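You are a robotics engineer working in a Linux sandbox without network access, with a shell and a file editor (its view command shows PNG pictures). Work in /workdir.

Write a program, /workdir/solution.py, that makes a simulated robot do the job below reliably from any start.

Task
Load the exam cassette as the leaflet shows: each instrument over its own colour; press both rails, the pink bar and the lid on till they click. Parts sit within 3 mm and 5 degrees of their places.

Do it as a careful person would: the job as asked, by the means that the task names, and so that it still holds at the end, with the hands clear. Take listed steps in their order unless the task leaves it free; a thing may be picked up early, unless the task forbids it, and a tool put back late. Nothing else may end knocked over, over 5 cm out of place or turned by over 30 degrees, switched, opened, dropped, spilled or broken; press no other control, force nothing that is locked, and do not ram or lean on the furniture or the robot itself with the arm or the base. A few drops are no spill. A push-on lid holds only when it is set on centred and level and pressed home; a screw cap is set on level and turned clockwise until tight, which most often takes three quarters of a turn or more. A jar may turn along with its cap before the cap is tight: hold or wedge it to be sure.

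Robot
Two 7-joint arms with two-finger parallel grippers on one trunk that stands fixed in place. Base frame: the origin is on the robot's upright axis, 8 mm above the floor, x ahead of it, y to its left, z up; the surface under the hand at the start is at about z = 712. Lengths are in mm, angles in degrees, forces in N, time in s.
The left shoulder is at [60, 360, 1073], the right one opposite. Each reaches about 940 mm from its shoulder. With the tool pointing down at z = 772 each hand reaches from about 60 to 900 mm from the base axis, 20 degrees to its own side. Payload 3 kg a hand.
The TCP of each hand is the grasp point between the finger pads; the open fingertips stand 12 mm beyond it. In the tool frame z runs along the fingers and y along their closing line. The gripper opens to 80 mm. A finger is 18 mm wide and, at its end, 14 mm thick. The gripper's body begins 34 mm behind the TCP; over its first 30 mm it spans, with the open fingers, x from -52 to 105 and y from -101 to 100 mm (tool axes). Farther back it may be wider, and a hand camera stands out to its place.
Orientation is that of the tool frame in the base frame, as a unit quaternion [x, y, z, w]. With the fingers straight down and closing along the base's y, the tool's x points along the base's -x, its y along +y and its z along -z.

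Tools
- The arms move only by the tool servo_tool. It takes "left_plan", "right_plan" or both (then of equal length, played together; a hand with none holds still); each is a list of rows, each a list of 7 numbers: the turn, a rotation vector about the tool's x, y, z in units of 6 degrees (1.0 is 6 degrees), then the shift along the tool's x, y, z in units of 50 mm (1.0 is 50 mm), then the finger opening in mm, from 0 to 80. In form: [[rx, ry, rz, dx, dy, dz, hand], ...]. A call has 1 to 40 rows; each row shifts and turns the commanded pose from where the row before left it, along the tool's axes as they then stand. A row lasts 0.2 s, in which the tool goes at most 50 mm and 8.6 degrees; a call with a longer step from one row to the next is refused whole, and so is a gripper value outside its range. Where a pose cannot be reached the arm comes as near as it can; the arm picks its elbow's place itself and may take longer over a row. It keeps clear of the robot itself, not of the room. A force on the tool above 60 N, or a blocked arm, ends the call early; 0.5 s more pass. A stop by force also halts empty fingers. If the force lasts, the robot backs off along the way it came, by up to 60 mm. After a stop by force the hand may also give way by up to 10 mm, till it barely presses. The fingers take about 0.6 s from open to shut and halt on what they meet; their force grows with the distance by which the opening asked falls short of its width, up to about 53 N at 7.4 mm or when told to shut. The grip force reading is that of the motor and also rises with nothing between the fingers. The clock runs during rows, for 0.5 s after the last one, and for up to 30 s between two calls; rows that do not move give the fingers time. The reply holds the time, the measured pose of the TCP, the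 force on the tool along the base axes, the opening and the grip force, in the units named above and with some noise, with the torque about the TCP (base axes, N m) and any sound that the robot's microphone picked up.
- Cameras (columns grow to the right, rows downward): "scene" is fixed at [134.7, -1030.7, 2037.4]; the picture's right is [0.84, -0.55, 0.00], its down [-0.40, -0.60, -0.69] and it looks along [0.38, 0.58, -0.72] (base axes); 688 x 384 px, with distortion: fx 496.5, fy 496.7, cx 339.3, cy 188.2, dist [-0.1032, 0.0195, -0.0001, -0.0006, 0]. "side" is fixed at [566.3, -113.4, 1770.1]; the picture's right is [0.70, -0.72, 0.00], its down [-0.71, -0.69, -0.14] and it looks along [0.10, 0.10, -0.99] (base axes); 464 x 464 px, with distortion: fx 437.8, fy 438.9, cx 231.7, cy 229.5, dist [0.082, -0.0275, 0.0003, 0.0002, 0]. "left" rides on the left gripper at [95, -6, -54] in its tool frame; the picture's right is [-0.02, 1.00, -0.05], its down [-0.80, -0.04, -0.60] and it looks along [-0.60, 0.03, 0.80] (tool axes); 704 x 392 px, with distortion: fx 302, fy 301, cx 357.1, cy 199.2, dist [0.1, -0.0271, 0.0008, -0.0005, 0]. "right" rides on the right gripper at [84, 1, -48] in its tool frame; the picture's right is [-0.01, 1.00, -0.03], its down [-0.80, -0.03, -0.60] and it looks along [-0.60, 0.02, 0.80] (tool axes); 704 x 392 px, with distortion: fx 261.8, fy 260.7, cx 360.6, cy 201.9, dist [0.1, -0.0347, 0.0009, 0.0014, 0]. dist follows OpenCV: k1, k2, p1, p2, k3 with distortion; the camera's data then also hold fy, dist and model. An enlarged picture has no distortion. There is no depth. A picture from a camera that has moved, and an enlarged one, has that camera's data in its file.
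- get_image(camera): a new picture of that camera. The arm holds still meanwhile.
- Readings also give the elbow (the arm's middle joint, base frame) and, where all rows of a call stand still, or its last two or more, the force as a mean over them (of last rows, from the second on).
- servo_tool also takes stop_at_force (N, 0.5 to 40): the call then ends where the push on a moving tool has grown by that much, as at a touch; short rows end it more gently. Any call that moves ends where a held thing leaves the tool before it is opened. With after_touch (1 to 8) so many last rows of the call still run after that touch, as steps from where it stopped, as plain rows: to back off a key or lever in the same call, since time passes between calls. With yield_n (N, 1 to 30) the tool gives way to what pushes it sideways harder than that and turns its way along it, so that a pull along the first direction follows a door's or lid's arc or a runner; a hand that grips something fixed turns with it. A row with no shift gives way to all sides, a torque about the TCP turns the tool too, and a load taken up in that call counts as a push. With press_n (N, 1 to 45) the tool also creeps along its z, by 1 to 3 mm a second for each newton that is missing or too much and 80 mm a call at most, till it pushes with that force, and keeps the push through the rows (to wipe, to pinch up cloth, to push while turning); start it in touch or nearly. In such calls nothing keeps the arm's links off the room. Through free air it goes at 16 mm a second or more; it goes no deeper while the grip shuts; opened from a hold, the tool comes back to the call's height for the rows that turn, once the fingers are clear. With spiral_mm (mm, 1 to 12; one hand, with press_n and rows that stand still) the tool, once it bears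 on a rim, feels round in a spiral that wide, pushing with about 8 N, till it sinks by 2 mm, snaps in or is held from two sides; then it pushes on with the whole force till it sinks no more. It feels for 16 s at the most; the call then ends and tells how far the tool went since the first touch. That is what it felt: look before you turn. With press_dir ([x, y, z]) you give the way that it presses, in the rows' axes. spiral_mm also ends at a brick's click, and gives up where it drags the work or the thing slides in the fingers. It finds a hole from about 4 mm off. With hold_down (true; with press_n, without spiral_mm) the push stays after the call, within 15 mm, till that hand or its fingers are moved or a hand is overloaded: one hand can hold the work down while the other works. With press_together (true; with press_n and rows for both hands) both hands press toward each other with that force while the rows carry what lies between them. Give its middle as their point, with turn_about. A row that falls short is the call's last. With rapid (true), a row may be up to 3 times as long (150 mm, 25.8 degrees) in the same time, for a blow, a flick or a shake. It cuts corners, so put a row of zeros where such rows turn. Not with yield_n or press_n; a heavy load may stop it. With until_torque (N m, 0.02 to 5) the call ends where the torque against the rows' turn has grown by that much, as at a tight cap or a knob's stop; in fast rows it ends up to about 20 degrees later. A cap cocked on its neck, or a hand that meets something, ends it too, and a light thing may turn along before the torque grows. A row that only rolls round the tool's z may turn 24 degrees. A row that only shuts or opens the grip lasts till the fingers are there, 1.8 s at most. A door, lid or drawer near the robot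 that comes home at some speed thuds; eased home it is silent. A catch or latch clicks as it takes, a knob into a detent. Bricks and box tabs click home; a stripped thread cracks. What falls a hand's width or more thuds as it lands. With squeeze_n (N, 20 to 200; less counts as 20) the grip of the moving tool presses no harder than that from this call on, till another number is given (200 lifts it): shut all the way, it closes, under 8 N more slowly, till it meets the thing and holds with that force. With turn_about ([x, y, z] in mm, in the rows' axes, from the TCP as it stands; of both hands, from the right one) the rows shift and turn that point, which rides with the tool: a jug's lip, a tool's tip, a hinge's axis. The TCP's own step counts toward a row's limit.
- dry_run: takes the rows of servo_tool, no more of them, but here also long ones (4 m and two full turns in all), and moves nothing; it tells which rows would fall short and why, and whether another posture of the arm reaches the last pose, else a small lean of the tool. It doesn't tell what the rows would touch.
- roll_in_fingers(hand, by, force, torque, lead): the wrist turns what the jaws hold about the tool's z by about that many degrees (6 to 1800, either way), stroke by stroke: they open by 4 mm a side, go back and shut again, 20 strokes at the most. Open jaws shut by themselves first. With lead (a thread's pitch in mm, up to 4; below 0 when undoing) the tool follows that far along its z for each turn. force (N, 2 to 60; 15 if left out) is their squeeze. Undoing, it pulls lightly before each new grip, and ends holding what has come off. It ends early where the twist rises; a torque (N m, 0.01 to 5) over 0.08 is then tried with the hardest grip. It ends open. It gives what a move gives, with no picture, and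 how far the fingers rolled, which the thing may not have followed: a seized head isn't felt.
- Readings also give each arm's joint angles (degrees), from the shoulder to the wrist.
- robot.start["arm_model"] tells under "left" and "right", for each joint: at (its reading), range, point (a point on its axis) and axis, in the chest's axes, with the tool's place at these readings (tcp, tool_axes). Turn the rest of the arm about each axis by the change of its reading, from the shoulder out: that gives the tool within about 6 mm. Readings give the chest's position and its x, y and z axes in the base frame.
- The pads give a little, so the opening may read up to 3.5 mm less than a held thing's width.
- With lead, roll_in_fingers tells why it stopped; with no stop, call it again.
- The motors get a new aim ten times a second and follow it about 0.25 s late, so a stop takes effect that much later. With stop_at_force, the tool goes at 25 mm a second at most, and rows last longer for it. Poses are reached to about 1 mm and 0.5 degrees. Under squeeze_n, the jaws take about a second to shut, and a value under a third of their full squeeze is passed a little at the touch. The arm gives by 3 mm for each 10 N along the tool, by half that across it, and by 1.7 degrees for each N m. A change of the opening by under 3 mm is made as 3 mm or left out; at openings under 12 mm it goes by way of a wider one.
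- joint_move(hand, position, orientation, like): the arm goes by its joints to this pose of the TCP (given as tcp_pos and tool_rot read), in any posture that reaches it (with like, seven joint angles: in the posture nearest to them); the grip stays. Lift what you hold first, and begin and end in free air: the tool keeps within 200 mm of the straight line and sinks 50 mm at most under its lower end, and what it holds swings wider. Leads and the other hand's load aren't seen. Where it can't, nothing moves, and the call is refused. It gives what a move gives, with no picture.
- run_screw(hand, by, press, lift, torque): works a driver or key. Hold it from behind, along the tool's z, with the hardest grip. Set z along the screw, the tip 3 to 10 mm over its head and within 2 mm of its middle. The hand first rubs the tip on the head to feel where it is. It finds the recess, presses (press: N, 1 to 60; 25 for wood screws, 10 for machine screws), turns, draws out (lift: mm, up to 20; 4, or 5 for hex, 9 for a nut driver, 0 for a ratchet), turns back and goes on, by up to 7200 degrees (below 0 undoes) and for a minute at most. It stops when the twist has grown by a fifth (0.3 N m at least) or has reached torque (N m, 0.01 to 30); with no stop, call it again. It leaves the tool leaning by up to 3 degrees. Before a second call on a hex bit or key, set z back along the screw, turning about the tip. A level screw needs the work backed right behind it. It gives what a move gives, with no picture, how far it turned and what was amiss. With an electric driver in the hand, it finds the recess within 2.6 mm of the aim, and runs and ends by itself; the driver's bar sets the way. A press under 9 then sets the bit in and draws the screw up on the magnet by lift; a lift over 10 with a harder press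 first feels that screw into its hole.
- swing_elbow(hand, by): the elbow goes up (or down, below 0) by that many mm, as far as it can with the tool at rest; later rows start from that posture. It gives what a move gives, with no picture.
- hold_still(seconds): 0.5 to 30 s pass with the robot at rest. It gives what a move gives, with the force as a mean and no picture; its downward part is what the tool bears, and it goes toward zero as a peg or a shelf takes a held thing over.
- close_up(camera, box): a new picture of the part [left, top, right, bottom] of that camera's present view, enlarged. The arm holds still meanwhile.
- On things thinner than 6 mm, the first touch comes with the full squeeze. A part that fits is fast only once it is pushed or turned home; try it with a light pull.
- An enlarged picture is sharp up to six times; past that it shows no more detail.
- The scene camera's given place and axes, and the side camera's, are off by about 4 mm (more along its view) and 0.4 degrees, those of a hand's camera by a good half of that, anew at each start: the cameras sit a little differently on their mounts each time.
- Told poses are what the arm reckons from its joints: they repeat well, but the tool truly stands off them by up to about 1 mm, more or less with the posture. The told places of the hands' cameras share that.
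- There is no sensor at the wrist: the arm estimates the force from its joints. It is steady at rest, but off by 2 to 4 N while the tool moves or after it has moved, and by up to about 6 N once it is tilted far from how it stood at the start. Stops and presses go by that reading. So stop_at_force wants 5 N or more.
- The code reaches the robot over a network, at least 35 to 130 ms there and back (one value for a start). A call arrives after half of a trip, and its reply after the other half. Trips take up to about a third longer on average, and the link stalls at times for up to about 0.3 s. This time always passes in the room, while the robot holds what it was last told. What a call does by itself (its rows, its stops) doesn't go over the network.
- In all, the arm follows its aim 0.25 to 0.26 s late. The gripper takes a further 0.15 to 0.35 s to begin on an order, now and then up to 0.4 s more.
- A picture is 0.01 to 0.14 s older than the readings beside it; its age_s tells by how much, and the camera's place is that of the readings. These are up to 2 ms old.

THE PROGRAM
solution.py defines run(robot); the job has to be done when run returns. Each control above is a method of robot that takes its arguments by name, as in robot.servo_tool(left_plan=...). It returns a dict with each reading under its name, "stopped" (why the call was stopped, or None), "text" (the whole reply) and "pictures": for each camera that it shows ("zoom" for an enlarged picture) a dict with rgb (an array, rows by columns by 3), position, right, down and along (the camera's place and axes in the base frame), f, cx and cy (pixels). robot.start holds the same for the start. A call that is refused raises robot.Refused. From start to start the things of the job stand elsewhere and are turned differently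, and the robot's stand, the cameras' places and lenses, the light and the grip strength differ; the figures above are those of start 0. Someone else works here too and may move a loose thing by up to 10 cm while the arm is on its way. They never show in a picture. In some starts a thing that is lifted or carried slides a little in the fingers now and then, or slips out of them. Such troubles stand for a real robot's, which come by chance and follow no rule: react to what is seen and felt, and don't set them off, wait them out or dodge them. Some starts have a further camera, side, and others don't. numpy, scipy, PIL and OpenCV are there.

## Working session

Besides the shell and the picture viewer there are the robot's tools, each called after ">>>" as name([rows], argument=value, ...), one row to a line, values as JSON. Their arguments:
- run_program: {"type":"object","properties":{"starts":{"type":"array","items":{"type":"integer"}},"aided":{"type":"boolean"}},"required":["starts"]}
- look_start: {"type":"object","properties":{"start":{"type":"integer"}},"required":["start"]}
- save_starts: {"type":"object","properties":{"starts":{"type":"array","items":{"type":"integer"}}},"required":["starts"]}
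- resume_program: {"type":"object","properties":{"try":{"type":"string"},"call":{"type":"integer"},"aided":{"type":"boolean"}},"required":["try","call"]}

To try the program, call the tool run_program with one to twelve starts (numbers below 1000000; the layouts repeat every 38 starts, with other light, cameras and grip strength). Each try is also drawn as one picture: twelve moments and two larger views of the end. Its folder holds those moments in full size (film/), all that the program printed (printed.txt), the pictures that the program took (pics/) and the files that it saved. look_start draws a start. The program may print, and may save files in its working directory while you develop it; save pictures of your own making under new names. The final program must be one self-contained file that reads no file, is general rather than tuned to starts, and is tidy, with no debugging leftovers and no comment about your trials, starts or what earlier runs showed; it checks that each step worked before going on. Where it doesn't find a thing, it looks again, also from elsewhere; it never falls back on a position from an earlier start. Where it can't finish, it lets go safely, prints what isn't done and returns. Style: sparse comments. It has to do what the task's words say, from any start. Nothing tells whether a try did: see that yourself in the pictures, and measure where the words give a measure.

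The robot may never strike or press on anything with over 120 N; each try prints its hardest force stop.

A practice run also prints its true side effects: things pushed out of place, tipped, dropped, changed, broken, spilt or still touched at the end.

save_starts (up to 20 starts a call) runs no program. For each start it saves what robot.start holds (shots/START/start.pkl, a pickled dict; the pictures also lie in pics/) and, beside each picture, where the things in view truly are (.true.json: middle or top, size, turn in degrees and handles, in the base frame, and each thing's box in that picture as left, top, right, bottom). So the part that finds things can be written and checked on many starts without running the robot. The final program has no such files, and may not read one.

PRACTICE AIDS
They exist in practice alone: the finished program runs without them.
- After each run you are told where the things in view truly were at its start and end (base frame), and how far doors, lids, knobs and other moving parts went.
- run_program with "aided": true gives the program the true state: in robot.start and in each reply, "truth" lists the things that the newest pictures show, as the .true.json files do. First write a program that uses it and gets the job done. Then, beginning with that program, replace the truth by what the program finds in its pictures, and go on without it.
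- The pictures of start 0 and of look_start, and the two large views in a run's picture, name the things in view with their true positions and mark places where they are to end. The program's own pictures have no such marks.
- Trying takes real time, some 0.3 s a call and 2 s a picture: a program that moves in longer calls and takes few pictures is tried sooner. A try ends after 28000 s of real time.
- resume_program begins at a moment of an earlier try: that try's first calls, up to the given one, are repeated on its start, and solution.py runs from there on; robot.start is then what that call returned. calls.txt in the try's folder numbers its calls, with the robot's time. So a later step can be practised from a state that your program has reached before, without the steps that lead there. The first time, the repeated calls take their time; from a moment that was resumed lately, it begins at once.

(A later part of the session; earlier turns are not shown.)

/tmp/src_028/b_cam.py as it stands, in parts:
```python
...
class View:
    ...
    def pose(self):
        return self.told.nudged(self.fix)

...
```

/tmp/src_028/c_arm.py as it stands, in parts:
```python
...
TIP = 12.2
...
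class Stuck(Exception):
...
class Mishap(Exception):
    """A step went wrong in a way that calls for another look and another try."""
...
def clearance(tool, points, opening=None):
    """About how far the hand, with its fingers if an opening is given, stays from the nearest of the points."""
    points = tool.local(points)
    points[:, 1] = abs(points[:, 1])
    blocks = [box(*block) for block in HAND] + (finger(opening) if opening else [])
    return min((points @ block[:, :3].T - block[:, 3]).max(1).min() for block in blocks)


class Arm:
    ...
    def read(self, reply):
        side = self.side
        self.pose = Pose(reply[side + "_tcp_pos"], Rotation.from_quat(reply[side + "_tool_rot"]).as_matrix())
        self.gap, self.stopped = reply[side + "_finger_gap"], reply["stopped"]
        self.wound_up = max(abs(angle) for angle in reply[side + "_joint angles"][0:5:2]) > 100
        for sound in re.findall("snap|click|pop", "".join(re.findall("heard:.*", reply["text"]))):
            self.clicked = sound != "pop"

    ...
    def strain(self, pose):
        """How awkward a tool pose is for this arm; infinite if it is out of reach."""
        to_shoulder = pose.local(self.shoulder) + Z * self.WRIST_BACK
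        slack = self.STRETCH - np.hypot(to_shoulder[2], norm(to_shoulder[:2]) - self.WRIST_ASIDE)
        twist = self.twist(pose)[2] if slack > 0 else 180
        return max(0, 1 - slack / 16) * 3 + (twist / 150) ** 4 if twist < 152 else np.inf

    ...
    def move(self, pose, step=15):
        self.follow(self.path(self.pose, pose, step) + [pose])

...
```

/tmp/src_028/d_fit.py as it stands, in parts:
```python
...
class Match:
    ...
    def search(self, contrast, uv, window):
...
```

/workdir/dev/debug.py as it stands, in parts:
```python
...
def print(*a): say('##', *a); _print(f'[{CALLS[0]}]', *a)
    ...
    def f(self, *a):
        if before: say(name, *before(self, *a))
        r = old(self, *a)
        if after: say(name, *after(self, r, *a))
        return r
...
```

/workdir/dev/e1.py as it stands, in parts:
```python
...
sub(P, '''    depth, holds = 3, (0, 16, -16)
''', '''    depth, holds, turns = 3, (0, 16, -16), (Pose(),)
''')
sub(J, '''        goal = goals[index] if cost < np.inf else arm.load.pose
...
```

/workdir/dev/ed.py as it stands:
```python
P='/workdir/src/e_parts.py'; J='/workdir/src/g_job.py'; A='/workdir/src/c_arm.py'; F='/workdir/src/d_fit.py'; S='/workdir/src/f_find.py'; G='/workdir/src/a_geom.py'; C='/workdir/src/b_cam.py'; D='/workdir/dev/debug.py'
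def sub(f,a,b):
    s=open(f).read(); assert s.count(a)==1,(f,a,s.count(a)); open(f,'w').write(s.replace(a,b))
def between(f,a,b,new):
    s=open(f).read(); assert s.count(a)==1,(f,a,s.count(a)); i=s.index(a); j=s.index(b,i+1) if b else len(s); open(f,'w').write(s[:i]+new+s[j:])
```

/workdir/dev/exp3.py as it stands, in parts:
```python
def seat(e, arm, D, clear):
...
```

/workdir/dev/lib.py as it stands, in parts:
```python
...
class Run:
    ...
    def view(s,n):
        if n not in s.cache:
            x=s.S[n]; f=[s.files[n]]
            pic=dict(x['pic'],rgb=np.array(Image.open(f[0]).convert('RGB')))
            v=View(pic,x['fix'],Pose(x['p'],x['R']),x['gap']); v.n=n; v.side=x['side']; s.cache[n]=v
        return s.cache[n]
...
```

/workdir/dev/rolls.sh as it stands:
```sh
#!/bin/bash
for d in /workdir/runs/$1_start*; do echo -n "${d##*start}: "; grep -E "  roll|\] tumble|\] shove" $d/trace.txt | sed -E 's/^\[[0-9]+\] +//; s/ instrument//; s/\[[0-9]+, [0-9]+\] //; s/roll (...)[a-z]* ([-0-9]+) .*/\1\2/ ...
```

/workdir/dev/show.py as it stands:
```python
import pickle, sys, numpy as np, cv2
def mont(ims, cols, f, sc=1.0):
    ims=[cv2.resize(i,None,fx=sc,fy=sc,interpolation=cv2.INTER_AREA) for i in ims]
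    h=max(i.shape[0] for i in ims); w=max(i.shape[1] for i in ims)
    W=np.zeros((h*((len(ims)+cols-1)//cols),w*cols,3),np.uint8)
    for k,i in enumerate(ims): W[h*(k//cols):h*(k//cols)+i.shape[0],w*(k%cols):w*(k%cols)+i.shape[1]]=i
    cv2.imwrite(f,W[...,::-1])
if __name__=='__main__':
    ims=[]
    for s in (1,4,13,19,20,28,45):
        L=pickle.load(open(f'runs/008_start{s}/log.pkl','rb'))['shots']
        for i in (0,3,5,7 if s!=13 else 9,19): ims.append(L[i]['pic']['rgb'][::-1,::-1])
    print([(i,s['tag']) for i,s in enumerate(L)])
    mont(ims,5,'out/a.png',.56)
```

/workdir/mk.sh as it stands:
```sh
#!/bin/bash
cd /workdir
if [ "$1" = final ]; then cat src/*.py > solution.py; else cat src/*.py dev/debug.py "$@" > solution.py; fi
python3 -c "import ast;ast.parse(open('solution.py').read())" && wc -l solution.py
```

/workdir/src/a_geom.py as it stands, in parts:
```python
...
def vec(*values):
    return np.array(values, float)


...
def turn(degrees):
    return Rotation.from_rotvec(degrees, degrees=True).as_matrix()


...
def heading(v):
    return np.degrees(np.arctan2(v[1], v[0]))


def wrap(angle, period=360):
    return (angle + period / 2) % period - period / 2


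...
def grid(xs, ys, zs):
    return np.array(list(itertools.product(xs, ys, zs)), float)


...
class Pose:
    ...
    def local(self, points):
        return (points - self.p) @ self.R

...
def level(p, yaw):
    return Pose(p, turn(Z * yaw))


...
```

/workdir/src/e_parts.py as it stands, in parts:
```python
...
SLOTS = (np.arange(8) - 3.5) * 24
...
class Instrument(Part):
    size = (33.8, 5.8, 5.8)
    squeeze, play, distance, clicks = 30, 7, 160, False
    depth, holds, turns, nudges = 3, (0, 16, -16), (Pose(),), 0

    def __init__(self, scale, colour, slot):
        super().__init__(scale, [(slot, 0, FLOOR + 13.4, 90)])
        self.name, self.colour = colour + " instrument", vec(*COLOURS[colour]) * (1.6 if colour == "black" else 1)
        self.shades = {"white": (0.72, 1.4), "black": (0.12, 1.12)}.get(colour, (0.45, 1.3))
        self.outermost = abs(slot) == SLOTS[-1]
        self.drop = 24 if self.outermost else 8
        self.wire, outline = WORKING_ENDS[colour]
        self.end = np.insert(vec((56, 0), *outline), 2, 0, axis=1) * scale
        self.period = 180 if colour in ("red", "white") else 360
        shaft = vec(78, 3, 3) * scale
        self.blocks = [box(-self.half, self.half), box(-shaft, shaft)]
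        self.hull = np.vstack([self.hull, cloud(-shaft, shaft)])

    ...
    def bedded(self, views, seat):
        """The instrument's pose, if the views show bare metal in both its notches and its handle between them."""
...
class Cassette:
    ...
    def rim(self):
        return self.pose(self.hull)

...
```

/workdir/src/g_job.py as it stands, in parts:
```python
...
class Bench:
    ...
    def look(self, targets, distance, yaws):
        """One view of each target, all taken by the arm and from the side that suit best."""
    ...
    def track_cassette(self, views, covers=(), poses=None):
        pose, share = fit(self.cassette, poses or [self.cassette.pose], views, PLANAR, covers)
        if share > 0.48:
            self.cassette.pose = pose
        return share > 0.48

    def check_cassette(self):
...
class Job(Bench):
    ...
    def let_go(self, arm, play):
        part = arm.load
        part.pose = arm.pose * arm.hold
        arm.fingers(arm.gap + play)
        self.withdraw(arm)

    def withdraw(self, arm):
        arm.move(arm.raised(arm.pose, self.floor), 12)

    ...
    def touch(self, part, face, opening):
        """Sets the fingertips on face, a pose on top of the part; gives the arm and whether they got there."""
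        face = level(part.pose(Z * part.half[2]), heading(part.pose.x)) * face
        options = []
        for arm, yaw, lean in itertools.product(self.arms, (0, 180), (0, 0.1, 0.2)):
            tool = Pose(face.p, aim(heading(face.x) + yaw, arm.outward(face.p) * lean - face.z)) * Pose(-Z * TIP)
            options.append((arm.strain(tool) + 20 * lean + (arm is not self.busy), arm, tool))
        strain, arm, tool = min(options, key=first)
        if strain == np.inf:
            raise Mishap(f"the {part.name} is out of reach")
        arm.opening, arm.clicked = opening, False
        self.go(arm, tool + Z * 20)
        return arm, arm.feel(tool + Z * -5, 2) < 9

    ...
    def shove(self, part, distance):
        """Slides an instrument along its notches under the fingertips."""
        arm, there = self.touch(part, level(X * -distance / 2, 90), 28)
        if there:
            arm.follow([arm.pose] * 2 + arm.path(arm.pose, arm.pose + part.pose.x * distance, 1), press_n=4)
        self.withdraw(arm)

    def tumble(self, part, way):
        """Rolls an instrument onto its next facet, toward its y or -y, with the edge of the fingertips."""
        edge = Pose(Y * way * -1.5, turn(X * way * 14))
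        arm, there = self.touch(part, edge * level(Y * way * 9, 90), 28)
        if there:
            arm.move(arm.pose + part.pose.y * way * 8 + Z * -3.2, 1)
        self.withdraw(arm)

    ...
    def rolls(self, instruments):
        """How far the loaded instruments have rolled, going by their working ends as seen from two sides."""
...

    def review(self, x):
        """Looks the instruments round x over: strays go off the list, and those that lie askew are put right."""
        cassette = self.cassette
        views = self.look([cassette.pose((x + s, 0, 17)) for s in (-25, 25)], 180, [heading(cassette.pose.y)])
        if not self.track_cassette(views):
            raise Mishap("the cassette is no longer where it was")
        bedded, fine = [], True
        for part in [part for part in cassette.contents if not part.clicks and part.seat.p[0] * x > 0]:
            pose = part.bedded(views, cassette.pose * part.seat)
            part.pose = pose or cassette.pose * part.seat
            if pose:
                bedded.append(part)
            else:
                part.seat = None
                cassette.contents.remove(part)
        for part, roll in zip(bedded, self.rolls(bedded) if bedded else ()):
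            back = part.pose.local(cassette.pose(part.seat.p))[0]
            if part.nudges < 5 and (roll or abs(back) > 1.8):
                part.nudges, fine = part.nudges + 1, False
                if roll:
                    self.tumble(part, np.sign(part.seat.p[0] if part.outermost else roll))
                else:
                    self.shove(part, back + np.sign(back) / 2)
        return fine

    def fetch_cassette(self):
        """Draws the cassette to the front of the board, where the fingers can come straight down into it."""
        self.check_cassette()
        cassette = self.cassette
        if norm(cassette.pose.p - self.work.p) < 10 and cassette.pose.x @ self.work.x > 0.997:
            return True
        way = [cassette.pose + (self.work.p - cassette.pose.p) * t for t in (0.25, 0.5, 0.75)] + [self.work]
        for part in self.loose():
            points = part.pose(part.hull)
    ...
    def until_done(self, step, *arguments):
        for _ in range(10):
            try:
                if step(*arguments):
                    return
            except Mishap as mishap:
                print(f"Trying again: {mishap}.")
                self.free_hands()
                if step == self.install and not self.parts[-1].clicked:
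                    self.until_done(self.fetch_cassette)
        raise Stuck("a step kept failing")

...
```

>>> run_program(starts=[150,151], aided=true)

```text
start 150: the program ran to its end; ended at 940 s after 605 calls; force stops 0; side effects: none; picture: runs/036_start150/film.png
truly, at the start (base frame, mm): mouth mirror middle [797.0, 145.0, 748.0], turned -95.0 degrees; sickle explorer middle [795.0, 240.0, 748.0], turned -95.0 degrees; pocket gauge middle [781.0, 83.0, 748.0], turned -95.0 degrees; gum curette middle [798.0, 271.0, 748.0], turned 85.0 degrees; spoon excavator middle [792.0, 208.0, 748.0], turned -95.0 degrees; amalgam packer middle [784.0, 115.0, 748.0], turned -95.0 degrees; liner applicator middle [800.0, 302.0, 748.0], turned 85.0 degrees; composite paddle middle [789.0, 177.0, 748.0], turned -95.0 degrees; notched rail middle [599.0, -286.0, 745.0], turned 84.0 degrees; notched rail middle [653.0, -312.0, 745.0], turned -95.0 degrees; hold-down bar middle [558.0, -175.0, 733.0], turned 89.0 degrees; slotted cassette lid middle [788.0, -324.0, 749.0], turned -95.0 degrees; cassette set-up board middle [758.0, -64.0, 741.0], turned -95.0 degrees; exam cassette middle [782.0, -66.0, 754.0], turned -95.0 degrees
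truly, at the end (base frame, mm): mouth mirror middle [678.0, 24.0, 752.0], turned 85.0 degrees; sickle explorer middle [665.0, 1.0, 752.0], turned -95.0 degrees; pocket gauge middle [662.0, -21.0, 752.0], turned -95.0 degrees; gum curette middle [661.0, -44.0, 752.0], turned 85.0 degrees; spoon excavator middle [660.0, -67.0, 752.0], turned -95.0 degrees; amalgam packer middle [658.0, -89.0, 752.0], turned -95.0 degrees; liner applicator middle [656.0, -112.0, 752.0], turned 85.0 degrees; composite paddle middle [652.0, -134.0, 752.0], turned 85.0 degrees; notched rail middle [620.0, -52.0, 748.0], turned 85.0 degrees; notched rail middle [700.0, -59.0, 748.0], turned -95.0 degrees; hold-down bar middle [637.0, 169.0, 741.0], turned 85.0 degrees; slotted cassette lid middle [788.0, -324.0, 749.0], turned -95.0 degrees
[597] Stopped: experiment over. Not done: pink bar, lid.

start 151: the program ran to its end; ended at 747 s after 460 calls; force stops 0; side effects: none; picture: runs/036_start151/film.png
truly, at the start (base frame, mm): mouth mirror middle [794.0, 24.0, 741.0], turned -93.0 degrees; sickle explorer middle [789.0, 117.0, 741.0], turned -93.0 degrees; pocket gauge middle [780.0, -37.0, 741.0], turned -93.0 degrees; gum curette middle [791.0, 148.0, 741.0], turned 87.0 degrees; spoon excavator middle [787.0, 86.0, 741.0], turned -93.0 degrees; amalgam packer middle [782.0, -6.0, 741.0], turned -93.0 degrees; liner applicator middle [793.0, 179.0, 741.0], turned 87.0 degrees; composite paddle middle [785.0, 55.0, 741.0], turned -93.0 degrees; notched rail middle [613.0, -442.0, 738.0], turned 83.0 degrees; notched rail middle [665.0, -432.0, 738.0], turned -93.0 degrees; hold-down bar middle [568.0, -138.0, 726.0], turned 86.0 degrees; slotted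 cassette lid middle [798.0, -440.0, 742.0], turned -93.0 degrees; cassette set-up board middle [762.0, -184.0, 734.0], turned -93.0 degrees; exam cassette middle [785.0, -185.0, 746.0], turned -93.0 degrees
truly, at the end (base frame, mm): mouth mirror middle [670.0, -92.0, 745.0], turned -93.0 degrees; sickle explorer middle [660.0, -113.0, 745.0], turned -93.0 degrees; pocket gauge middle [659.0, -136.0, 745.0], turned -93.0 degrees; gum curette middle [657.0, -159.0, 745.0], turned 87.0 degrees; spoon excavator middle [655.0, -181.0, 745.0], turned -93.0 degrees; amalgam packer middle [655.0, -204.0, 745.0], turned -93.0 degrees; liner applicator middle [653.0, -225.0, 745.0], turned 87.0 degrees; composite paddle middle [652.0, -248.0, 745.0], turned -93.0 degrees; notched rail middle [616.0, -167.0, 741.0], turned 87.0 degrees; notched rail middle [696.0, -172.0, 741.0], turned -93.0 degrees; hold-down bar middle [636.0, 43.0, 734.0], turned 86.0 degrees; slotted cassette lid middle [798.0, -440.0, 742.0], turned -93.0 degrees; exam cassette middle [656.0, -169.0, 746.0], turned -93.0 degrees
[396] Trying again: the cassette is no longer where it was.
[402] Trying again: the cassette is no longer where it was.
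[408] Trying again: the cassette is no longer where it was.
[414] Trying again: the cassette is no longer where it was.
[420] Trying again: the cassette is no longer where it was.
[426] Trying again: the cassette is no longer where it was.
[432] Trying again: the cassette is no longer where it was.
[438] Trying again: the cassette is no longer where it was.
[444] Trying again: the cassette is no longer where it was.
[450] Trying again: the cassette is no longer where it was.
[452] Stopped: a step kept failing. Not done: pink bar, lid.
```

```bash
cd /workdir; dev/rolls.sh 036; python3 dev/rep.py 036 | grep -v "feel .* touch"
```

```text
150: blu0 pur0 bla0 whi0 red0 ora0 yel-5 gre-10 Tred-1 Tora-1 Tgre1 Tpur1 Tbla-1 Twhi1 blu0 pur0 bla45 whi-45 Tbla1 Twhi1 blu0 pur0 bla-5 whi50 Twhi1 blu0 pur0 bla-5 whi0 Swhi-2.8 blu0 pur0 bla0 whi0 red45 ora45 yel0 gre-45 Tred-1 Tora1 Tgre-1 red-90 ora0 yel-5 gre10 Tred-1 Sgre-2.5 red-30 ora0 yel0 gre0 Tred-1 red20 ora0 yel-5 gre-5 Sred-3.0 red0 ora0 yel-5 gre-5 
151: blu0 pur0 bla0 whi-45 red0 ora0 yel-5 gre-5 Tred-1 Tora-1 Tgre1 Tpur1 Tbla-1 Twhi1 
== 036_start150
   [173] slide bedded red instrument [171, 173] 2.2 0.32
   [601] SCORE (515.7, 0, 'bar') (300.5, 0, 'paddle') yaw 0 unseen 0 home [255.5 28.4]
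== 036_start151
   [112] fit track_cassette cassette [110, 112] 0.86 x1 [ 0.4 -4. 0. ] [ 0. -0. 0.2]
   [116] fit inspect rail [114, 116] 0.69 x30 [ 0.1 0.3 -0.1] [ 2.6 -0.1 0. ]
   [135] fit track_cassette cassette [133, 135] 0.83 x1 [-0.4 -5.3 0. ] [ 0. -0. 0.2]
   [143] fit pick red instrument [143] 0.88 x1 [ 2.6 -0.9 -0. ] [-0. -0. -0.1]
   [396] ## Trying again: the cassette is no longer where it was.
   [402] ## Trying again: the cassette is no longer where it was.
   [456] SCORE (307.3, 0, 'lid') (214.1, 1, 'bar') yaw 1 unseen 0 home [ -8. -130.]
```

```bash
cd /workdir/dev; export OMP_NUM_THREADS=1; python3 - <<'E'
from ed import *
sub(J,'''            options.append((arm.strain(tool) + 20 * lean + (arm is not self.busy), arm, tool))
''','''            strain = arm.strain(tool) if clearance(tool, self.cassette.rim()) > 3 else np.inf
            options.append((strain + 20 * lean + (arm is not self.busy), arm, tool))
''')
between(J,'''        edge = Pose(Y * way * -1.5''','''        self.withdraw(arm)''','''        inward = np.sign(part.seat.p[0])
        edge = Pose(Y * way * 2.2, turn(X * inward * 24))
        arm, there = self.touch(part, edge * level(Y * inward * 9, 90), 28)
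        if there:
            arm.move(arm.pose + part.pose.y * way * 4.5 + Z * -3, 1)
''')
sub(P,'''        self.outermost = abs(slot) == SLOTS[-1]
        self.drop = 24 if self.outermost else 8
''','''        self.drop = 24 if abs(slot) == SLOTS[-1] else 8
''')
sub(P,'turns, nudges = 3, (0, 16, -16), (Pose(),), 0','turns = 3, (0, 16, -16), (Pose(),)\n    tumbles = shoves = 0')
between(J,'''    def review(self, x):''','''    def fetch_cassette''','''    def straighten(self, instruments):
        """Nudges one instrument that has rolled or slid in its notches; tells whether there was one."""
        for part, roll in zip(instruments, self.rolls(instruments)):
            back = part.pose.local(self.cassette.pose(part.seat.p))[0]
            if roll and part.tumbles < 4:
                part.tumbles += 1
                self.tumble(part, np.sign(roll))
                return True
            if abs(back) > 1.8 and part.shoves < 3:
                part.shoves += 1
                self.shove(part, back + np.sign(back) / 2)
                return True
        return False

    def review(self, x):
        """Looks the instruments round x over: strays go off the list, and those that lie askew are put right."""
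        cassette = self.cassette
        while True:
            views = self.look([cassette.pose((x + s, 0, 17)) for s in (-25, 25)], 180, [heading(cassette.pose.y)])
            if not self.track_cassette(views):
                raise Mishap("the cassette is no longer where it was")
            instruments = [part for part in cassette.contents if not part.clicks and part.seat.p[0] * x > 0]
            for part in instruments[:]:
                part.pose = part.bedded(views, cassette.pose * part.seat)
                if not part.pose:
                    part.pose, part.seat = cassette.pose * part.seat, None
                    cassette.contents.remove(part)
                    instruments.remove(part)
            if not (instruments and self.straighten(instruments)):
                return True

''')
sub(J,'''if step == self.install and not''','''if step in (self.install, self.review) and not''')
E
cat > x_rub.py <<'E'
def _install(self, part, old=Job.install):
    if part is self.parts[10]: raise Stuck('experiment over')
    r = old(self, part)
    if r and part is self.parts[9]:
        s = 1 if CALLS[0] % 2 else -1
        for p, a in zip(self.parts[2:10], (-1, -1, 0, 1, 0, 1, -1, -1)):
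            if a: self.check_cassette(); p.pose = self.cassette.pose * p.seat; self.tumble(p, a * s)
    return r
Job.install = _install
E
cd ..; ./mk.sh dev/x_rub.py
```

```text
1675 solution.py
```

>>> run_program(starts=[150,151,143], aided=true)

```text
start 150: the program ran to its end; ended at 903 s after 552 calls; force stops 0; side effects: none; picture: runs/037_start150/film.png
truly, at the start (base frame, mm): mouth mirror middle [797.0, 145.0, 748.0], turned -95.0 degrees; sickle explorer middle [795.0, 240.0, 748.0], turned -95.0 degrees; pocket gauge middle [781.0, 83.0, 748.0], turned -95.0 degrees; gum curette middle [798.0, 271.0, 748.0], turned 85.0 degrees; spoon excavator middle [792.0, 208.0, 748.0], turned -95.0 degrees; amalgam packer middle [784.0, 115.0, 748.0], turned -95.0 degrees; liner applicator middle [800.0, 302.0, 748.0], turned 85.0 degrees; composite paddle middle [789.0, 177.0, 748.0], turned -95.0 degrees; notched rail middle [599.0, -286.0, 745.0], turned 84.0 degrees; notched rail middle [653.0, -312.0, 745.0], turned -95.0 degrees; hold-down bar middle [558.0, -175.0, 733.0], turned 89.0 degrees; slotted cassette lid middle [788.0, -324.0, 749.0], turned -95.0 degrees; cassette set-up board middle [758.0, -64.0, 741.0], turned -95.0 degrees; exam cassette middle [782.0, -66.0, 754.0], turned -95.0 degrees
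truly, at the end (base frame, mm): mouth mirror middle [675.0, 27.0, 752.0], turned -95.0 degrees; sickle explorer middle [663.0, 4.0, 752.0], turned -95.0 degrees; pocket gauge middle [660.0, -18.0, 752.0], turned -95.0 degrees; gum curette middle [659.0, -41.0, 752.0], turned 85.0 degrees; spoon excavator middle [656.0, -64.0, 752.0], turned -95.0 degrees; amalgam packer middle [655.0, -86.0, 752.0], turned -95.0 degrees; liner applicator middle [652.0, -109.0, 752.0], turned 85.0 degrees; composite paddle middle [651.0, -132.0, 752.0], turned -95.0 degrees; notched rail middle [617.0, -48.0, 748.0], turned 85.0 degrees; notched rail middle [697.0, -56.0, 748.0], turned -96.0 degrees; hold-down bar middle [637.0, 170.0, 741.0], turned 85.0 degrees; slotted cassette lid middle [788.0, -324.0, 749.0], turned -95.0 degrees
[544] Stopped: experiment over. Not done: pink bar, lid.

start 151: the program ran to its end; ended at 927 s after 568 calls; force stops 0; side effects: none; picture: runs/037_start151/film.png
truly, at the start (base frame, mm): mouth mirror middle [794.0, 24.0, 741.0], turned -93.0 degrees; sickle explorer middle [789.0, 117.0, 741.0], turned -93.0 degrees; pocket gauge middle [780.0, -37.0, 741.0], turned -93.0 degrees; gum curette middle [791.0, 148.0, 741.0], turned 87.0 degrees; spoon excavator middle [787.0, 86.0, 741.0], turned -93.0 degrees; amalgam packer middle [782.0, -6.0, 741.0], turned -93.0 degrees; liner applicator middle [793.0, 179.0, 741.0], turned 87.0 degrees; composite paddle middle [785.0, 55.0, 741.0], turned -93.0 degrees; notched rail middle [613.0, -442.0, 738.0], turned 83.0 degrees; notched rail middle [665.0, -432.0, 738.0], turned -93.0 degrees; hold-down bar middle [568.0, -138.0, 726.0], turned 86.0 degrees; slotted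 cassette lid middle [798.0, -440.0, 742.0], turned -93.0 degrees; cassette set-up board middle [762.0, -184.0, 734.0], turned -93.0 degrees; exam cassette middle [785.0, -185.0, 746.0], turned -93.0 degrees
truly, at the end (base frame, mm): mouth mirror middle [680.0, -93.0, 745.0], turned -93.0 degrees; sickle explorer middle [670.0, -114.0, 745.0], turned -93.0 degrees; pocket gauge middle [669.0, -137.0, 745.0], turned -93.0 degrees; gum curette middle [667.0, -160.0, 745.0], turned 87.0 degrees; spoon excavator middle [666.0, -183.0, 745.0], turned -93.0 degrees; amalgam packer middle [664.0, -205.0, 745.0], turned -93.0 degrees; liner applicator middle [663.0, -228.0, 745.0], turned 87.0 degrees; composite paddle middle [661.0, -250.0, 745.0], turned -93.0 degrees; notched rail middle [706.0, -173.0, 741.0], turned 87.0 degrees; notched rail middle [626.0, -169.0, 741.0], turned -93.0 degrees; hold-down bar middle [635.0, 43.0, 734.0], turned 86.0 degrees; slotted cassette lid middle [798.0, -440.0, 742.0], turned -93.0 degrees; exam cassette middle [666.0, -171.0, 746.0], turned -93.0 degrees
[560] Stopped: experiment over. Not done: pink bar, lid.

start 143: the program ran to its end; ended at 974 s after 645 calls; force stops 0; side effects: none; picture: runs/037_start143/film.png
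truly, at the start (base frame, mm): mouth mirror middle [778.0, -47.0, 734.0], turned -96.0 degrees; sickle explorer middle [781.0, 84.0, 734.0], turned -96.0 degrees; pocket gauge middle [761.0, -110.0, 734.0], turned -96.0 degrees; gum curette middle [777.0, 52.0, 734.0], turned -96.0 degrees; spoon excavator middle [774.0, 19.0, 734.0], turned -96.0 degrees; amalgam packer middle [764.0, -78.0, 734.0], turned -96.0 degrees; liner applicator middle [784.0, 117.0, 734.0], turned 84.0 degrees; composite paddle middle [771.0, -13.0, 734.0], turned -96.0 degrees; notched rail middle [563.0, -504.0, 730.0], turned 88.0 degrees; notched rail middle [623.0, -520.0, 730.0], turned -96.0 degrees; hold-down bar middle [599.0, -170.0, 726.0], turned -110.0 degrees; slotted cassette lid middle [762.0, -534.0, 735.0], turned -96.0 degrees; cassette set-up board middle [735.0, -263.0, 726.0], turned -96.0 degrees; exam cassette middle [760.0, -266.0, 740.0], turned -96.0 degrees
truly, at the end (base frame, mm): mouth mirror middle [653.0, -170.0, 738.0], turned -96.0 degrees; sickle explorer middle [639.0, -192.0, 738.0], turned -96.0 degrees; pocket gauge middle [636.0, -217.0, 738.0], turned -96.0 degrees; gum curette middle [634.0, -239.0, 738.0], turned -113.0 degrees; spoon excavator middle [629.0, -263.0, 738.0], turned -96.0 degrees; amalgam packer middle [630.0, -287.0, 738.0], turned -96.0 degrees; liner applicator middle [625.0, -311.0, 738.0], turned 84.0 degrees; composite paddle middle [623.0, -334.0, 738.0], turned -96.0 degrees; notched rail middle [590.0, -247.0, 734.0], turned 84.0 degrees; notched rail middle [674.0, -256.0, 734.0], turned -96.0 degrees; hold-down bar middle [613.0, -20.0, 726.0], turned -96.0 degrees; slotted cassette lid middle [762.0, -534.0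, 735.0], turned -96.0 degrees; exam cassette middle [632.0, -251.0, 740.0], turned -96.0 degrees; cassette set-up board middle [735.0, -263.0, 726.0], turned -96.0 degrees
[637] Stopped: experiment over. Not done: pink bar, lid.
```

```bash
cd /workdir; dev/rolls.sh 037; python3 dev/rep.py 037 | grep -v "feel .* touch"
```

```text
143: Tred-1 Tora-1 Tgre1 Tpur1 Tbla-1 Twhi-1 blu0 pur-45 bla30 whi45 Tpur-1 blu0 pur-10 bla35 whi45 Tbla1 blu5 pur0 bla0 whi45 Twhi1 blu0 pur0 bla0 whi0 Swhi-3.0 blu0 pur0 bla0 whi0 red-40 ora85 yel0 gre-90 Tred-1 red-40 ora90 yel-5 gre-85 Tred-1 red0 ora90 yel0 gre-90 Tora1 red0 ora60 yel-5 gre-85 Tora1 red0 ora15 yel0 gre-90 Tgre-1 red0 ora10 yel0 gre-90 Tgre-1 red0 ora5 yel-5 gre-90 Tgre-1 red0 ora0 yel0 gre-85 Tgre-1 red0 ora0 yel0 gre-90 
150: Tred1 Tora1 Tgre-1 Tpur-1 Tbla1 Twhi1 blu0 pur-5 bla-5 whi-5 red-40 ora-45 yel0 gre0 Tred-1 red-40 ora-40 yel-5 gre0 Tred-1 red-30 ora-40 yel-5 gre0 Tred-1 red0 ora-45 yel-5 gre-5 Tora-1 red0 ora-45 yel0 gre0 Tora-1 red0 ora-30 yel0 gre0 Tora-1 red0 ora-15 yel0 gre0 
151: Tred1 Tora1 Tgre-1 Tpur-1 Tbla1 Twhi1 blu-5 pur20 bla0 whi-45 Spur-3.0 blu-5 pur0 bla0 whi-45 Twhi-1 blu0 pur0 bla0 whi-35 Twhi-1 blu0 pur0 bla0 whi-5 red0 ora-30 yel0 gre0 Tora-1 red0 ora-45 yel0 gre0 Tora-1 red0 ora-45 yel0 gre0 Tora-1 red0 ora-45 yel0 gre0 Tora-1 red0 ora-45 yel5 gre0 
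== 037_start143
   [310] fit pick white instrument [310] 0.85 x1 [-3.3 -0.2 0. ] [-0. -0. 0.2]
   [329] slide bedded white instrument [327, 329] 2.2 0.34
   [369] slide bedded white instrument [367, 369] 2.2 0.44
   [641] SCORE (313.0, 0, 'lid') (233.1, 0, 'bar') yaw 17 unseen 0 home [ -1.9 -129.3]
== 037_start150
   [544] ## Stopped: experiment over. Not done: pink bar, lid.
   [548] SCORE (516.6, 0, 'bar') (303.3, 0, 'applicator') yaw 1 unseen 0 home [255.4 28.8]
== 037_start151
   [82] fit inspect rail [80, 82] 0.69 x1 [-0.1 -0. 0.1] [-0.1 0. 0. ]
   [143] fit pick red instrument [143] 0.97 x1 [ 2.1 -0.8 -0. ] [-0. -0. -0.1]
   [214] slide bedded yellow instrument [212, 214] 2.2 0.40
   [336] fit pick white instrument [336] 0.85 x1 [2.2 1.3 0. ] [-0. 0. 0.2]
   [392] slide bedded purple instrument [390, 392] 2.5 0.15
   [564] SCORE (301.0, 0, 'lid') (217.3, 1, 'bar') yaw 1 unseen 0 home [ -6.9 -119.8]
```

```bash
cd /workdir/dev; export OMP_NUM_THREADS=1; cat > tum.py <<'E'
from lib import *
for st in sys.argv[2:]:
    r=Run(sys.argv[1],st); J={j[0]:j for j in r.L['joints']}; T=open(r.dir+'/trace.txt').read().split('\n')
    for i,l in enumerate(T):
        if '] tumble' in l:
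            n=int(re.match(r'\[(\d+)',next(x for x in T[i:] if 'feel' in x))[1]); fs=[f for f in r.fits if f['who']=='tip' and f['name']==' '.join(l.split()[2:4])]
            a=[f for f in fs if f['views'][0]<n]; b=[f for f in fs if f['views'][0]>n]
            if not a or not b: continue
            P=Pose(*a[-1]['pose']); w=float(l.split()[-1]); s=vec(w,1)
            e=lambda j:(min(P.local(Pose(j[3],j[4])(grid((-9,9),(-27,27),[TIP]))),key=lambda p:p[2])[1:]*s).round(1)
            print(st,l.split()[2][:3],int(w),J[n][1][0],*[f'{e(J[m])} F{((vec(*J[m][5])@P.R)[1:]*s).round()}' for m in range(n,n+2)],'rolled',wrap(a[-1]['roll'][0]-b[0]['roll'][0],180)*w,'cass',(P.local(b[0]['pose'][0])[:2]*(1,w)).round(1))
E
python3 tum.py 037 143 150 151 | sed 's/  */ /g'; python3 tum.py 036 150 | sed 's/  */ /g'
```

```text
143 pur -1 r [2.6 5.5] F[-1. 1.] [7.3 3.2] F[-1. 5.] rolled 35.0 cass [0.4 0. ]
143 bla 1 r [3.8 0.6] F[4. 2.] [ 5.4 -0.6] F[-2. 6.] rolled 35.0 cass [ 0. -2.1]
143 whi 1 r [2.5 6. ] F[2. 0.] [6.6 2.3] F[ 1. -0.] rolled 45.0 cass [ 0.6 -0.1]
143 red -1 r [3.7 3.2] F[3. 3.] [ 7.2 -0. ] F[-0. 1.] rolled -0.0 cass [ 0.4 -1. ]
143 red -1 r [1.2 6. ] F[1. 2.] [6.3 2.8] F[-1. 2.] rolled 40.0 cass [-0.2 -0. ]
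143 ora 1 r [1.9 5.9] F[1. 1.] [5.9 3.8] F[-0. 4.] rolled 30.0 cass [-0. 0.1]
143 ora 1 r [3.2 5.3] F[1. 1.] [7. 3.3] F[-0. 4.] rolled 45.0 cass [-0.5 -0.1]
143 gre -1 r [5.6 0.8] F[3. 4.] [ 6.3 -0.9] F[-3. 5.] rolled -0.0 cass [-0. -0.3]
143 gre -1 r [3.9 3.1] F[2. 5.] [ 5.2 -0.8] F[-3. 4.] rolled -0.0 cass [-0. -1.1]
143 gre -1 r [3.7 2.7] F[4. 5.] [ 5.5 -0.6] F[-2. 4.] rolled 5.0 cass [-0. -1.1]
143 gre -1 r [5.3 0.5] F[3. 3.] [ 5.8 -0.6] F[-2. 6.] rolled -5.0 cass [-0. -0.9]
150 red -1 r [1.2 5.4] F[3. 1.] [7.2 1.5] F[1. 1.] rolled -0.0 cass [-0.1 -0.1]
150 red -1 r [3.8 0.7] F[6. 3.] [ 4.4 -1.1] F[-2. 5.] rolled 10.0 cass [-0.5 -1.9]
150 red -1 r [2.5 4.8] F[3. 1.] [7.4 1.2] F[2. 1.] rolled 30.0 cass [-0.1 -0. ]
150 ora -1 r [2.8 4.3] F[3. 2.] [7. 0.8] F[2. 0.] rolled -0.0 cass [0.1 0.2]
150 ora -1 r [4.1 2.1] F[6. 4.] [ 6.2 -1. ] F[-0. 2.] rolled 15.0 cass [ 0.1 -0.4]
150 ora -1 r [2.1 5. ] F[2. 3.] [6.9 2.1] F[1. 1.] rolled 15.0 cass [0.1 0.2]
151 whi -1 r [4.1 4.7] F[-1. 2.] [7.1 3.2] F[-2. 7.] rolled 10.0 cass [0.4 0.4]
151 whi -1 r [2.2 5.6] F[-1. 2.] [6.1 4.3] F[-2. 6.] rolled 30.0 cass [-0. 0.]
151 ora -1 r [3.6 0.7] F[2. 2.] [ 5.9 -0.6] F[-4. 5.] rolled -15.0 cass [ 0. -0.9]
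151 ora -1 r [2.2 0.6] F[1. 2.] [ 5.1 -0.3] F[-3. 5.] rolled -0.0 cass [-0.1 -2. ]
151 ora -1 r [2.1 0.6] F[1. 3.] [ 4.7 -0.4] F[-3. 5.] rolled -0.0 cass [ 0. -2.3]
151 ora -1 r [2. 1.4] F[2. 2.] [ 4.3 -0.4] F[-4. 4.] rolled -0.0 cass [ 0.2 -2.5]
150 red -1 r [-2.9 5.1] F[1. 1.] [6.3 1.8] F[1. 1.] rolled 45.0 cass [ 0.4 -0.4]
150 ora -1 r [-2.9 5.1] F[1. 1.] [6.4 2. ] F[0. 1.] rolled 45.0 cass [ 0.9 -0.1]
150 gre 1 r [-1.2 5.5] F[-1. 1.] [6.8 2.2] F[-2. 1.] rolled 35.0 cass [ 0.8 -0.2]
150 pur 1 r [-0.9 5.3] F[-0. 0.] [7.5 2.3] F[-0. 1.] rolled 0.0 cass [ 1.1 -0.6]
150 bla -1 r [-3.1 5.3] F[2. 2.] [6.6 2. ] F[2. 1.] rolled 45.0 cass [0.7 0.2]
150 whi 1 r [-0.9 5.3] F[-1. 2.] [8.1 2.2] F[-0. 0.] rolled 45.0 cass [ 0.9 -0.3]
150 bla 1 r [-1.1 5.5] F[-0. 1.] [7.1 1.8] F[-1. -0.] rolled 50.0 cass [0.2 0.5]
150 whi 1 r [-2.4 5.3] F[-0. 1.] [6.5 2.2] F[ 0. -0.] rolled 85.0 cass [0.2 0.5]
150 whi 1 r [-1.7 5.3] F[-1. 1.] [6.8 1.7] F[-0. 1.] rolled 50.0 cass [0.2 0. ]
150 red -1 r [-2.1 5.5] F[1. 1.] [7.7 2.3] F[2. 1.] rolled 45.0 cass [ 0.1 -0. ]
150 ora 1 r [-2.4 5.4] F[-1. 2.] [6.5 1.7] F[-1. 1.] rolled 45.0 cass [0.1 0. ]
150 gre -1 r [-2.6 5.4] F[1. 2.] [7. 1.9] F[2. 0.] rolled 55.0 cass [ 0.6 -0. ]
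150 red -1 r [-2.2 5.4] F[0. 2.] [6.4 1.8] F[4. 2.] rolled 60.0 cass [0.5 0.1]
150 red -1 r [-3.1 5.4] F[2. 1.] [6.9 2.2] F[2. 1.] rolled 50.0 cass [ 0.3 -0. ]
```

```bash
cd /workdir/dev; export OMP_NUM_THREADS=1; python3 - <<'E'
from ed import *
between(J,'''        edge = Pose(Y * way * 2.2''','''        self.withdraw(arm)''','''        arm, there = self.touch(part, Pose(Y * -inward, turn(X * inward * 20)) * level(Y * inward * 9, 90), 28)
        if there:
            across, down = (8, 3.2) if way == inward else (6.5, 1.8)
            arm.move(arm.pose + part.pose.y * way * across + Z * -down, 1)
''')
E
cd ..; ./mk.sh dev/x_rub.py; cd dev; cat > blk.py <<'E'
from lay import *
import lib
S=[]
for d in sorted(sum([glob.glob(f'/workdir/runs/{p}_start*') for p in '025,027,028,030,033,035,036'.split(',')],[])):
    run,st=d.split('/')[-1].split('_start'); tr=open(d+'/trace.txt').read()
    if 'survey' not in tr or st in [s[0] for s in S]: continue
    r=Run(run,st); n1=int(re.search(r'\[(\d+)\] survey',tr)[1]); n0=int(re.findall(r'\[(\d+)\] calibrate',tr)[-1])
    f=[f for f in r.fits if f['name']=='cassette'][0]
    S.append((st,[(r.view(n).lens,r.S[n]) for n in r.S if n0<n<=n1],f['starts'][0],f['k']))
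pickle.dump(S,open('/tmp/sweeps.pkl','wb')); print(len(S))
E
python3 blk.py; cat lay.py | head -20
```

```text
1675 solution.py
33
from lib import *
def layout(s):
    T={}
    for f in glob.glob(f'/workdir/shots/{s}/pics/*.true.json'):
        d=json.load(open(f)); d=d if isinstance(d,list) else d.get('things',d)
        for t in d: T[t['name'],tuple(t['centre']) if 'centre' in t else 0]=t
    return list(T.values())
class R0:
    def __init__(s,n): s.start=pickle.load(open(f'/workdir/shots/{n}/start.pkl','rb'))
NAMES=dict(red='mouth mirror',orange='sickle explorer',yellow='pocket gauge',green='gum curette',blue='spoon excavator',purple='amalgam packer',black='liner applicator',white='composite paddle')
def frame_of(T):
    k=[t for t in T if 'cassette lid' in t['name']][0]['size'][0]/221.2
    for t in T:
        if 'set-up board' in t['name']: k=t['size'][0]/830
    c=[t for t in T if t['name']=='exam cassette']
    if not c:
        l=[t for t in T if 'cassette lid' in t['name']][0]
        return level([*l['centre'][:2],l['foot_top_z'][0]],l['yaw'])*Pose([-260*k,-29*k,0]),k
    c=c[0]
    return level([*c['centre'][:2],c['centre'][2]-19*k],c['yaw']),k
```

>>> run_program(starts=[151,143], aided=true)

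```text
start 151: the program ran to its end; ended at 1117 s after 707 calls; force stops 0; side effects: none; picture: runs/038_start151/film.png
truly, at the start (base frame, mm): mouth mirror middle [794.0, 24.0, 741.0], turned -93.0 degrees; sickle explorer middle [789.0, 117.0, 741.0], turned -93.0 degrees; pocket gauge middle [780.0, -37.0, 741.0], turned -93.0 degrees; gum curette middle [791.0, 148.0, 741.0], turned 87.0 degrees; spoon excavator middle [787.0, 86.0, 741.0], turned -93.0 degrees; amalgam packer middle [782.0, -6.0, 741.0], turned -93.0 degrees; liner applicator middle [793.0, 179.0, 741.0], turned 87.0 degrees; composite paddle middle [785.0, 55.0, 741.0], turned -93.0 degrees; notched rail middle [613.0, -442.0, 738.0], turned 83.0 degrees; notched rail middle [665.0, -432.0, 738.0], turned -93.0 degrees; hold-down bar middle [568.0, -138.0, 726.0], turned 86.0 degrees; slotted cassette lid middle [798.0, -440.0, 742.0], turned -93.0 degrees; cassette set-up board middle [762.0, -184.0, 734.0], turned -93.0 degrees; exam cassette middle [785.0, -185.0, 746.0], turned -93.0 degrees
truly, at the end (base frame, mm): mouth mirror middle [679.0, -99.0, 745.0], turned -92.0 degrees; sickle explorer middle [669.0, -122.0, 745.0], turned -92.0 degrees; pocket gauge middle [668.0, -144.0, 745.0], turned -92.0 degrees; gum curette middle [668.0, -167.0, 745.0], turned 88.0 degrees; spoon excavator middle [667.0, -189.0, 745.0], turned -92.0 degrees; amalgam packer middle [667.0, -211.0, 745.0], turned -92.0 degrees; liner applicator middle [664.0, -234.0, 745.0], turned 88.0 degrees; composite paddle middle [664.0, -257.0, 745.0], turned -92.0 degrees; notched rail middle [627.0, -176.0, 741.0], turned 88.0 degrees; notched rail middle [707.0, -179.0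, 741.0], turned -92.0 degrees; hold-down bar middle [634.0, 42.0, 734.0], turned 87.0 degrees; slotted cassette lid middle [798.0, -440.0, 742.0], turned -93.0 degrees; exam cassette middle [667.0, -178.0, 746.0], turned -92.0 degrees
[46] Trying again: the pink bar is no longer where it was.
[64] Trying again: the pink bar slipped out.
[699] Stopped: experiment over. Not done: pink bar, lid.

start 143: the program ran to its end; ended at 987 s after 643 calls; force stops 0; side effects: none; picture: runs/038_start143/film.png
truly, at the start (base frame, mm): mouth mirror middle [778.0, -47.0, 734.0], turned -96.0 degrees; sickle explorer middle [781.0, 84.0, 734.0], turned -96.0 degrees; pocket gauge middle [761.0, -110.0, 734.0], turned -96.0 degrees; gum curette middle [777.0, 52.0, 734.0], turned -96.0 degrees; spoon excavator middle [774.0, 19.0, 734.0], turned -96.0 degrees; amalgam packer middle [764.0, -78.0, 734.0], turned -96.0 degrees; liner applicator middle [784.0, 117.0, 734.0], turned 84.0 degrees; composite paddle middle [771.0, -13.0, 734.0], turned -96.0 degrees; notched rail middle [563.0, -504.0, 730.0], turned 88.0 degrees; notched rail middle [623.0, -520.0, 730.0], turned -96.0 degrees; hold-down bar middle [599.0, -170.0, 726.0], turned -110.0 degrees; slotted cassette lid middle [762.0, -534.0, 735.0], turned -96.0 degrees; cassette set-up board middle [735.0, -263.0, 726.0], turned -96.0 degrees; exam cassette middle [760.0, -266.0, 740.0], turned -96.0 degrees
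truly, at the end (base frame, mm): mouth mirror middle [650.0, -172.0, 738.0], turned -96.0 degrees; sickle explorer middle [638.0, -194.0, 738.0], turned -96.0 degrees; pocket gauge middle [636.0, -218.0, 738.0], turned -96.0 degrees; gum curette middle [632.0, -242.0, 738.0], turned -96.0 degrees; spoon excavator middle [630.0, -265.0, 738.0], turned -96.0 degrees; amalgam packer middle [628.0, -289.0, 738.0], turned -96.0 degrees; liner applicator middle [625.0, -312.0, 738.0], turned 84.0 degrees; composite paddle middle [624.0, -336.0, 738.0], turned -96.0 degrees; notched rail middle [590.0, -249.0, 734.0], turned 84.0 degrees; notched rail middle [673.0, -258.0, 734.0], turned -96.0 degrees; hold-down bar middle [613.0, -19.0, 726.0], turned -96.0 degrees; slotted cassette lid middle [762.0, -534.0, 735.0], turned -96.0 degrees; exam cassette middle [632.0, -253.0, 740.0], turned -96.0 degrees; cassette set-up board middle [735.0, -263.0, 726.0], turned -96.0 degrees
[635] Stopped: experiment over. Not done: pink bar, lid.
```

```bash
cd /workdir; dev/rolls.sh 038; cd dev; python3 tum.py 038 143 151 | sed 's/  */ /g'
```

```text
143: Tred-1 Tora-1 Tgre1 Tpur1 Tbla-1 Twhi-1 blu0 pur-45 bla40 whi45 Tpur-1 blu0 pur-25 bla45 whi45 Tpur-1 blu0 pur-25 bla45 whi45 Tpur-1 blu0 pur-30 bla45 whi45 Tpur-1 blu0 pur-20 bla45 whi45 Tbla1 blu0 pur-20 bla0 whi45 Twhi1 blu0 pur-20 bla-5 whi0 red40 ora45 yel0 gre5 Tred1 red45 ora45 yel0 gre0 Tred1 red25 ora45 yel-5 gre0 Tred1 red30 ora45 yel0 gre0 Tred1 red30 ora45 yel0 gre0 Tora1 red35 ora25 yel0 gre0 Tora1 red35 ora20 yel0 gre0 
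151: Tred-1 Tora-1 Tgre1 Tpur1 Tbla-1 Twhi-1 blu-5 pur-45 bla10 whi-15 Tpur-1 blu0 pur-35 bla10 whi-10 Tpur-1 blu0 pur-35 bla5 whi-5 Tpur-1 blu0 pur-45 bla0 whi-5 Tpur-1 blu0 pur-45 bla0 whi-5 red40 ora45 yel0 gre0 Tred1 red35 ora45 yel0 gre-5 Tred1 red30 ora45 yel0 gre0 Tred1 red25 ora45 yel0 gre0 Tred1 red20 ora45 yel0 gre-5 Sred2.5 red15 ora45 yel0 gre-5 Tora1 red15 ora30 yel0 gre-5 Tora1 red15 ora35 yel0 gre-5 Tora1 red15 ora35 yel-5 gre-5 Tora1 red10 ora30 yel0 gre0 Syel-2.5 red5 ora30 yel0 gre-5 
143 pur -1 r [1. 5.7] F[-1. 2.] [8. 3.6] F[-2. 1.] rolled 20.0 cass [0.5 0.3]
143 pur -1 r [1.4 5.8] F[-1. 1.] [8.6 3.7] F[-1. 1.] rolled -0.0 cass [-0.1 -0.2]
143 pur -1 r [0.1 6.3] F[-0. 1.] [7.5 4.1] F[-1. 1.] rolled -5.0 cass [0. 0.2]
143 pur -1 r [1. 5.8] F[0. 1.] [7.6 4. ] F[-1. 1.] rolled 10.0 cass [-0.3 -0.2]
143 bla 1 r [0.2 5.6] F[0. 1.] [7.6 2.4] F[-0. 0.] rolled 45.0 cass [ 0.6 -0.3]
143 whi 1 r [-1.9 5.5] F[1. 1.] [6.3 2.8] F[-0. 0.] rolled 45.0 cass [-0.4 0.3]
143 red 1 r [1.8 5.7] F[-1. 1.] [7.6 4.1] F[-1. 1.] rolled -5.0 cass [-0.3 0.3]
143 red 1 r [0.6 5.8] F[1. 1.] [7.6 4.1] F[-1. -0.] rolled 20.0 cass [ 0. -0.2]
143 red 1 r [1. 5.8] F[0. 1.] [7.4 3.9] F[-1. 1.] rolled -5.0 cass [-0.5 0.1]
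143 red 1 r [1.1 5.7] F[1. 2.] [7.7 4. ] F[-1. 1.] rolled 0.0 cass [-0.2 0.1]
143 ora 1 r [0.8 6. ] F[1. 1.] [7.3 4.3] F[-0. -0.] rolled 20.0 cass [-0.3 -0. ]
143 ora 1 r [2.6 5.4] F[1. 1.] [8.7 3. ] F[-1. 1.] rolled 5.0 cass [-0.2 -0.1]
151 pur -1 r [1.7 6.2] F[-1. 2.] [8.3 4.2] F[-1. -0.] rolled 10.0 cass [ 0.3 -0.1]
151 pur -1 r [1.7 6.1] F[0. 2.] [7.8 4.2] F[-1. 1.] rolled -0.0 cass [-0.1 0.1]
151 pur -1 r [1.8 6.1] F[-1. 4.] [7.6 4.4] F[-0. 1.] rolled -10.0 cass [-0.3 -0.1]
151 pur -1 r [1.7 6.2] F[-1. 2.] [8. 4.2] F[-0. 1.] rolled -0.0 cass [0.4 0.1]
151 red 1 r [1.4 6. ] F[0. 1.] [8.2 4. ] F[0. 1.] rolled 5.0 cass [0.2 0.1]
151 red 1 r [2. 5.6] F[1. 2.] [8.3 3.7] F[-0. 2.] rolled 5.0 cass [ 0. -0.2]
151 red 1 r [2.6 5.5] F[1. 2.] [8.8 4.3] F[-0. 1.] rolled 5.0 cass [ 0. -0.2]
151 red 1 r [1.9 5.7] F[2. 2.] [8.5 3.7] F[-0. 1.] rolled 5.0 cass [-0.1 0.1]
151 ora 1 r [1.2 5.8] F[1. 1.] [7.6 4.1] F[ 0. -0.] rolled 15.0 cass [ 0.4 -0. ]
151 ora 1 r [1.2 5.7] F[2. 1.] [7.8 4.1] F[-0. 1.] rolled -5.0 cass [-0.1 0.2]
151 ora 1 r [2. 5.5] F[-0. 1.] [8.3 3.6] F[-0. 0.] rolled 0.0 cass [-0.1 -0. ]
151 ora 1 r [1.8 5.6] F[0. 2.] [7.9 4. ] F[1. 1.] rolled 5.0 cass [-0. 0.1]
```

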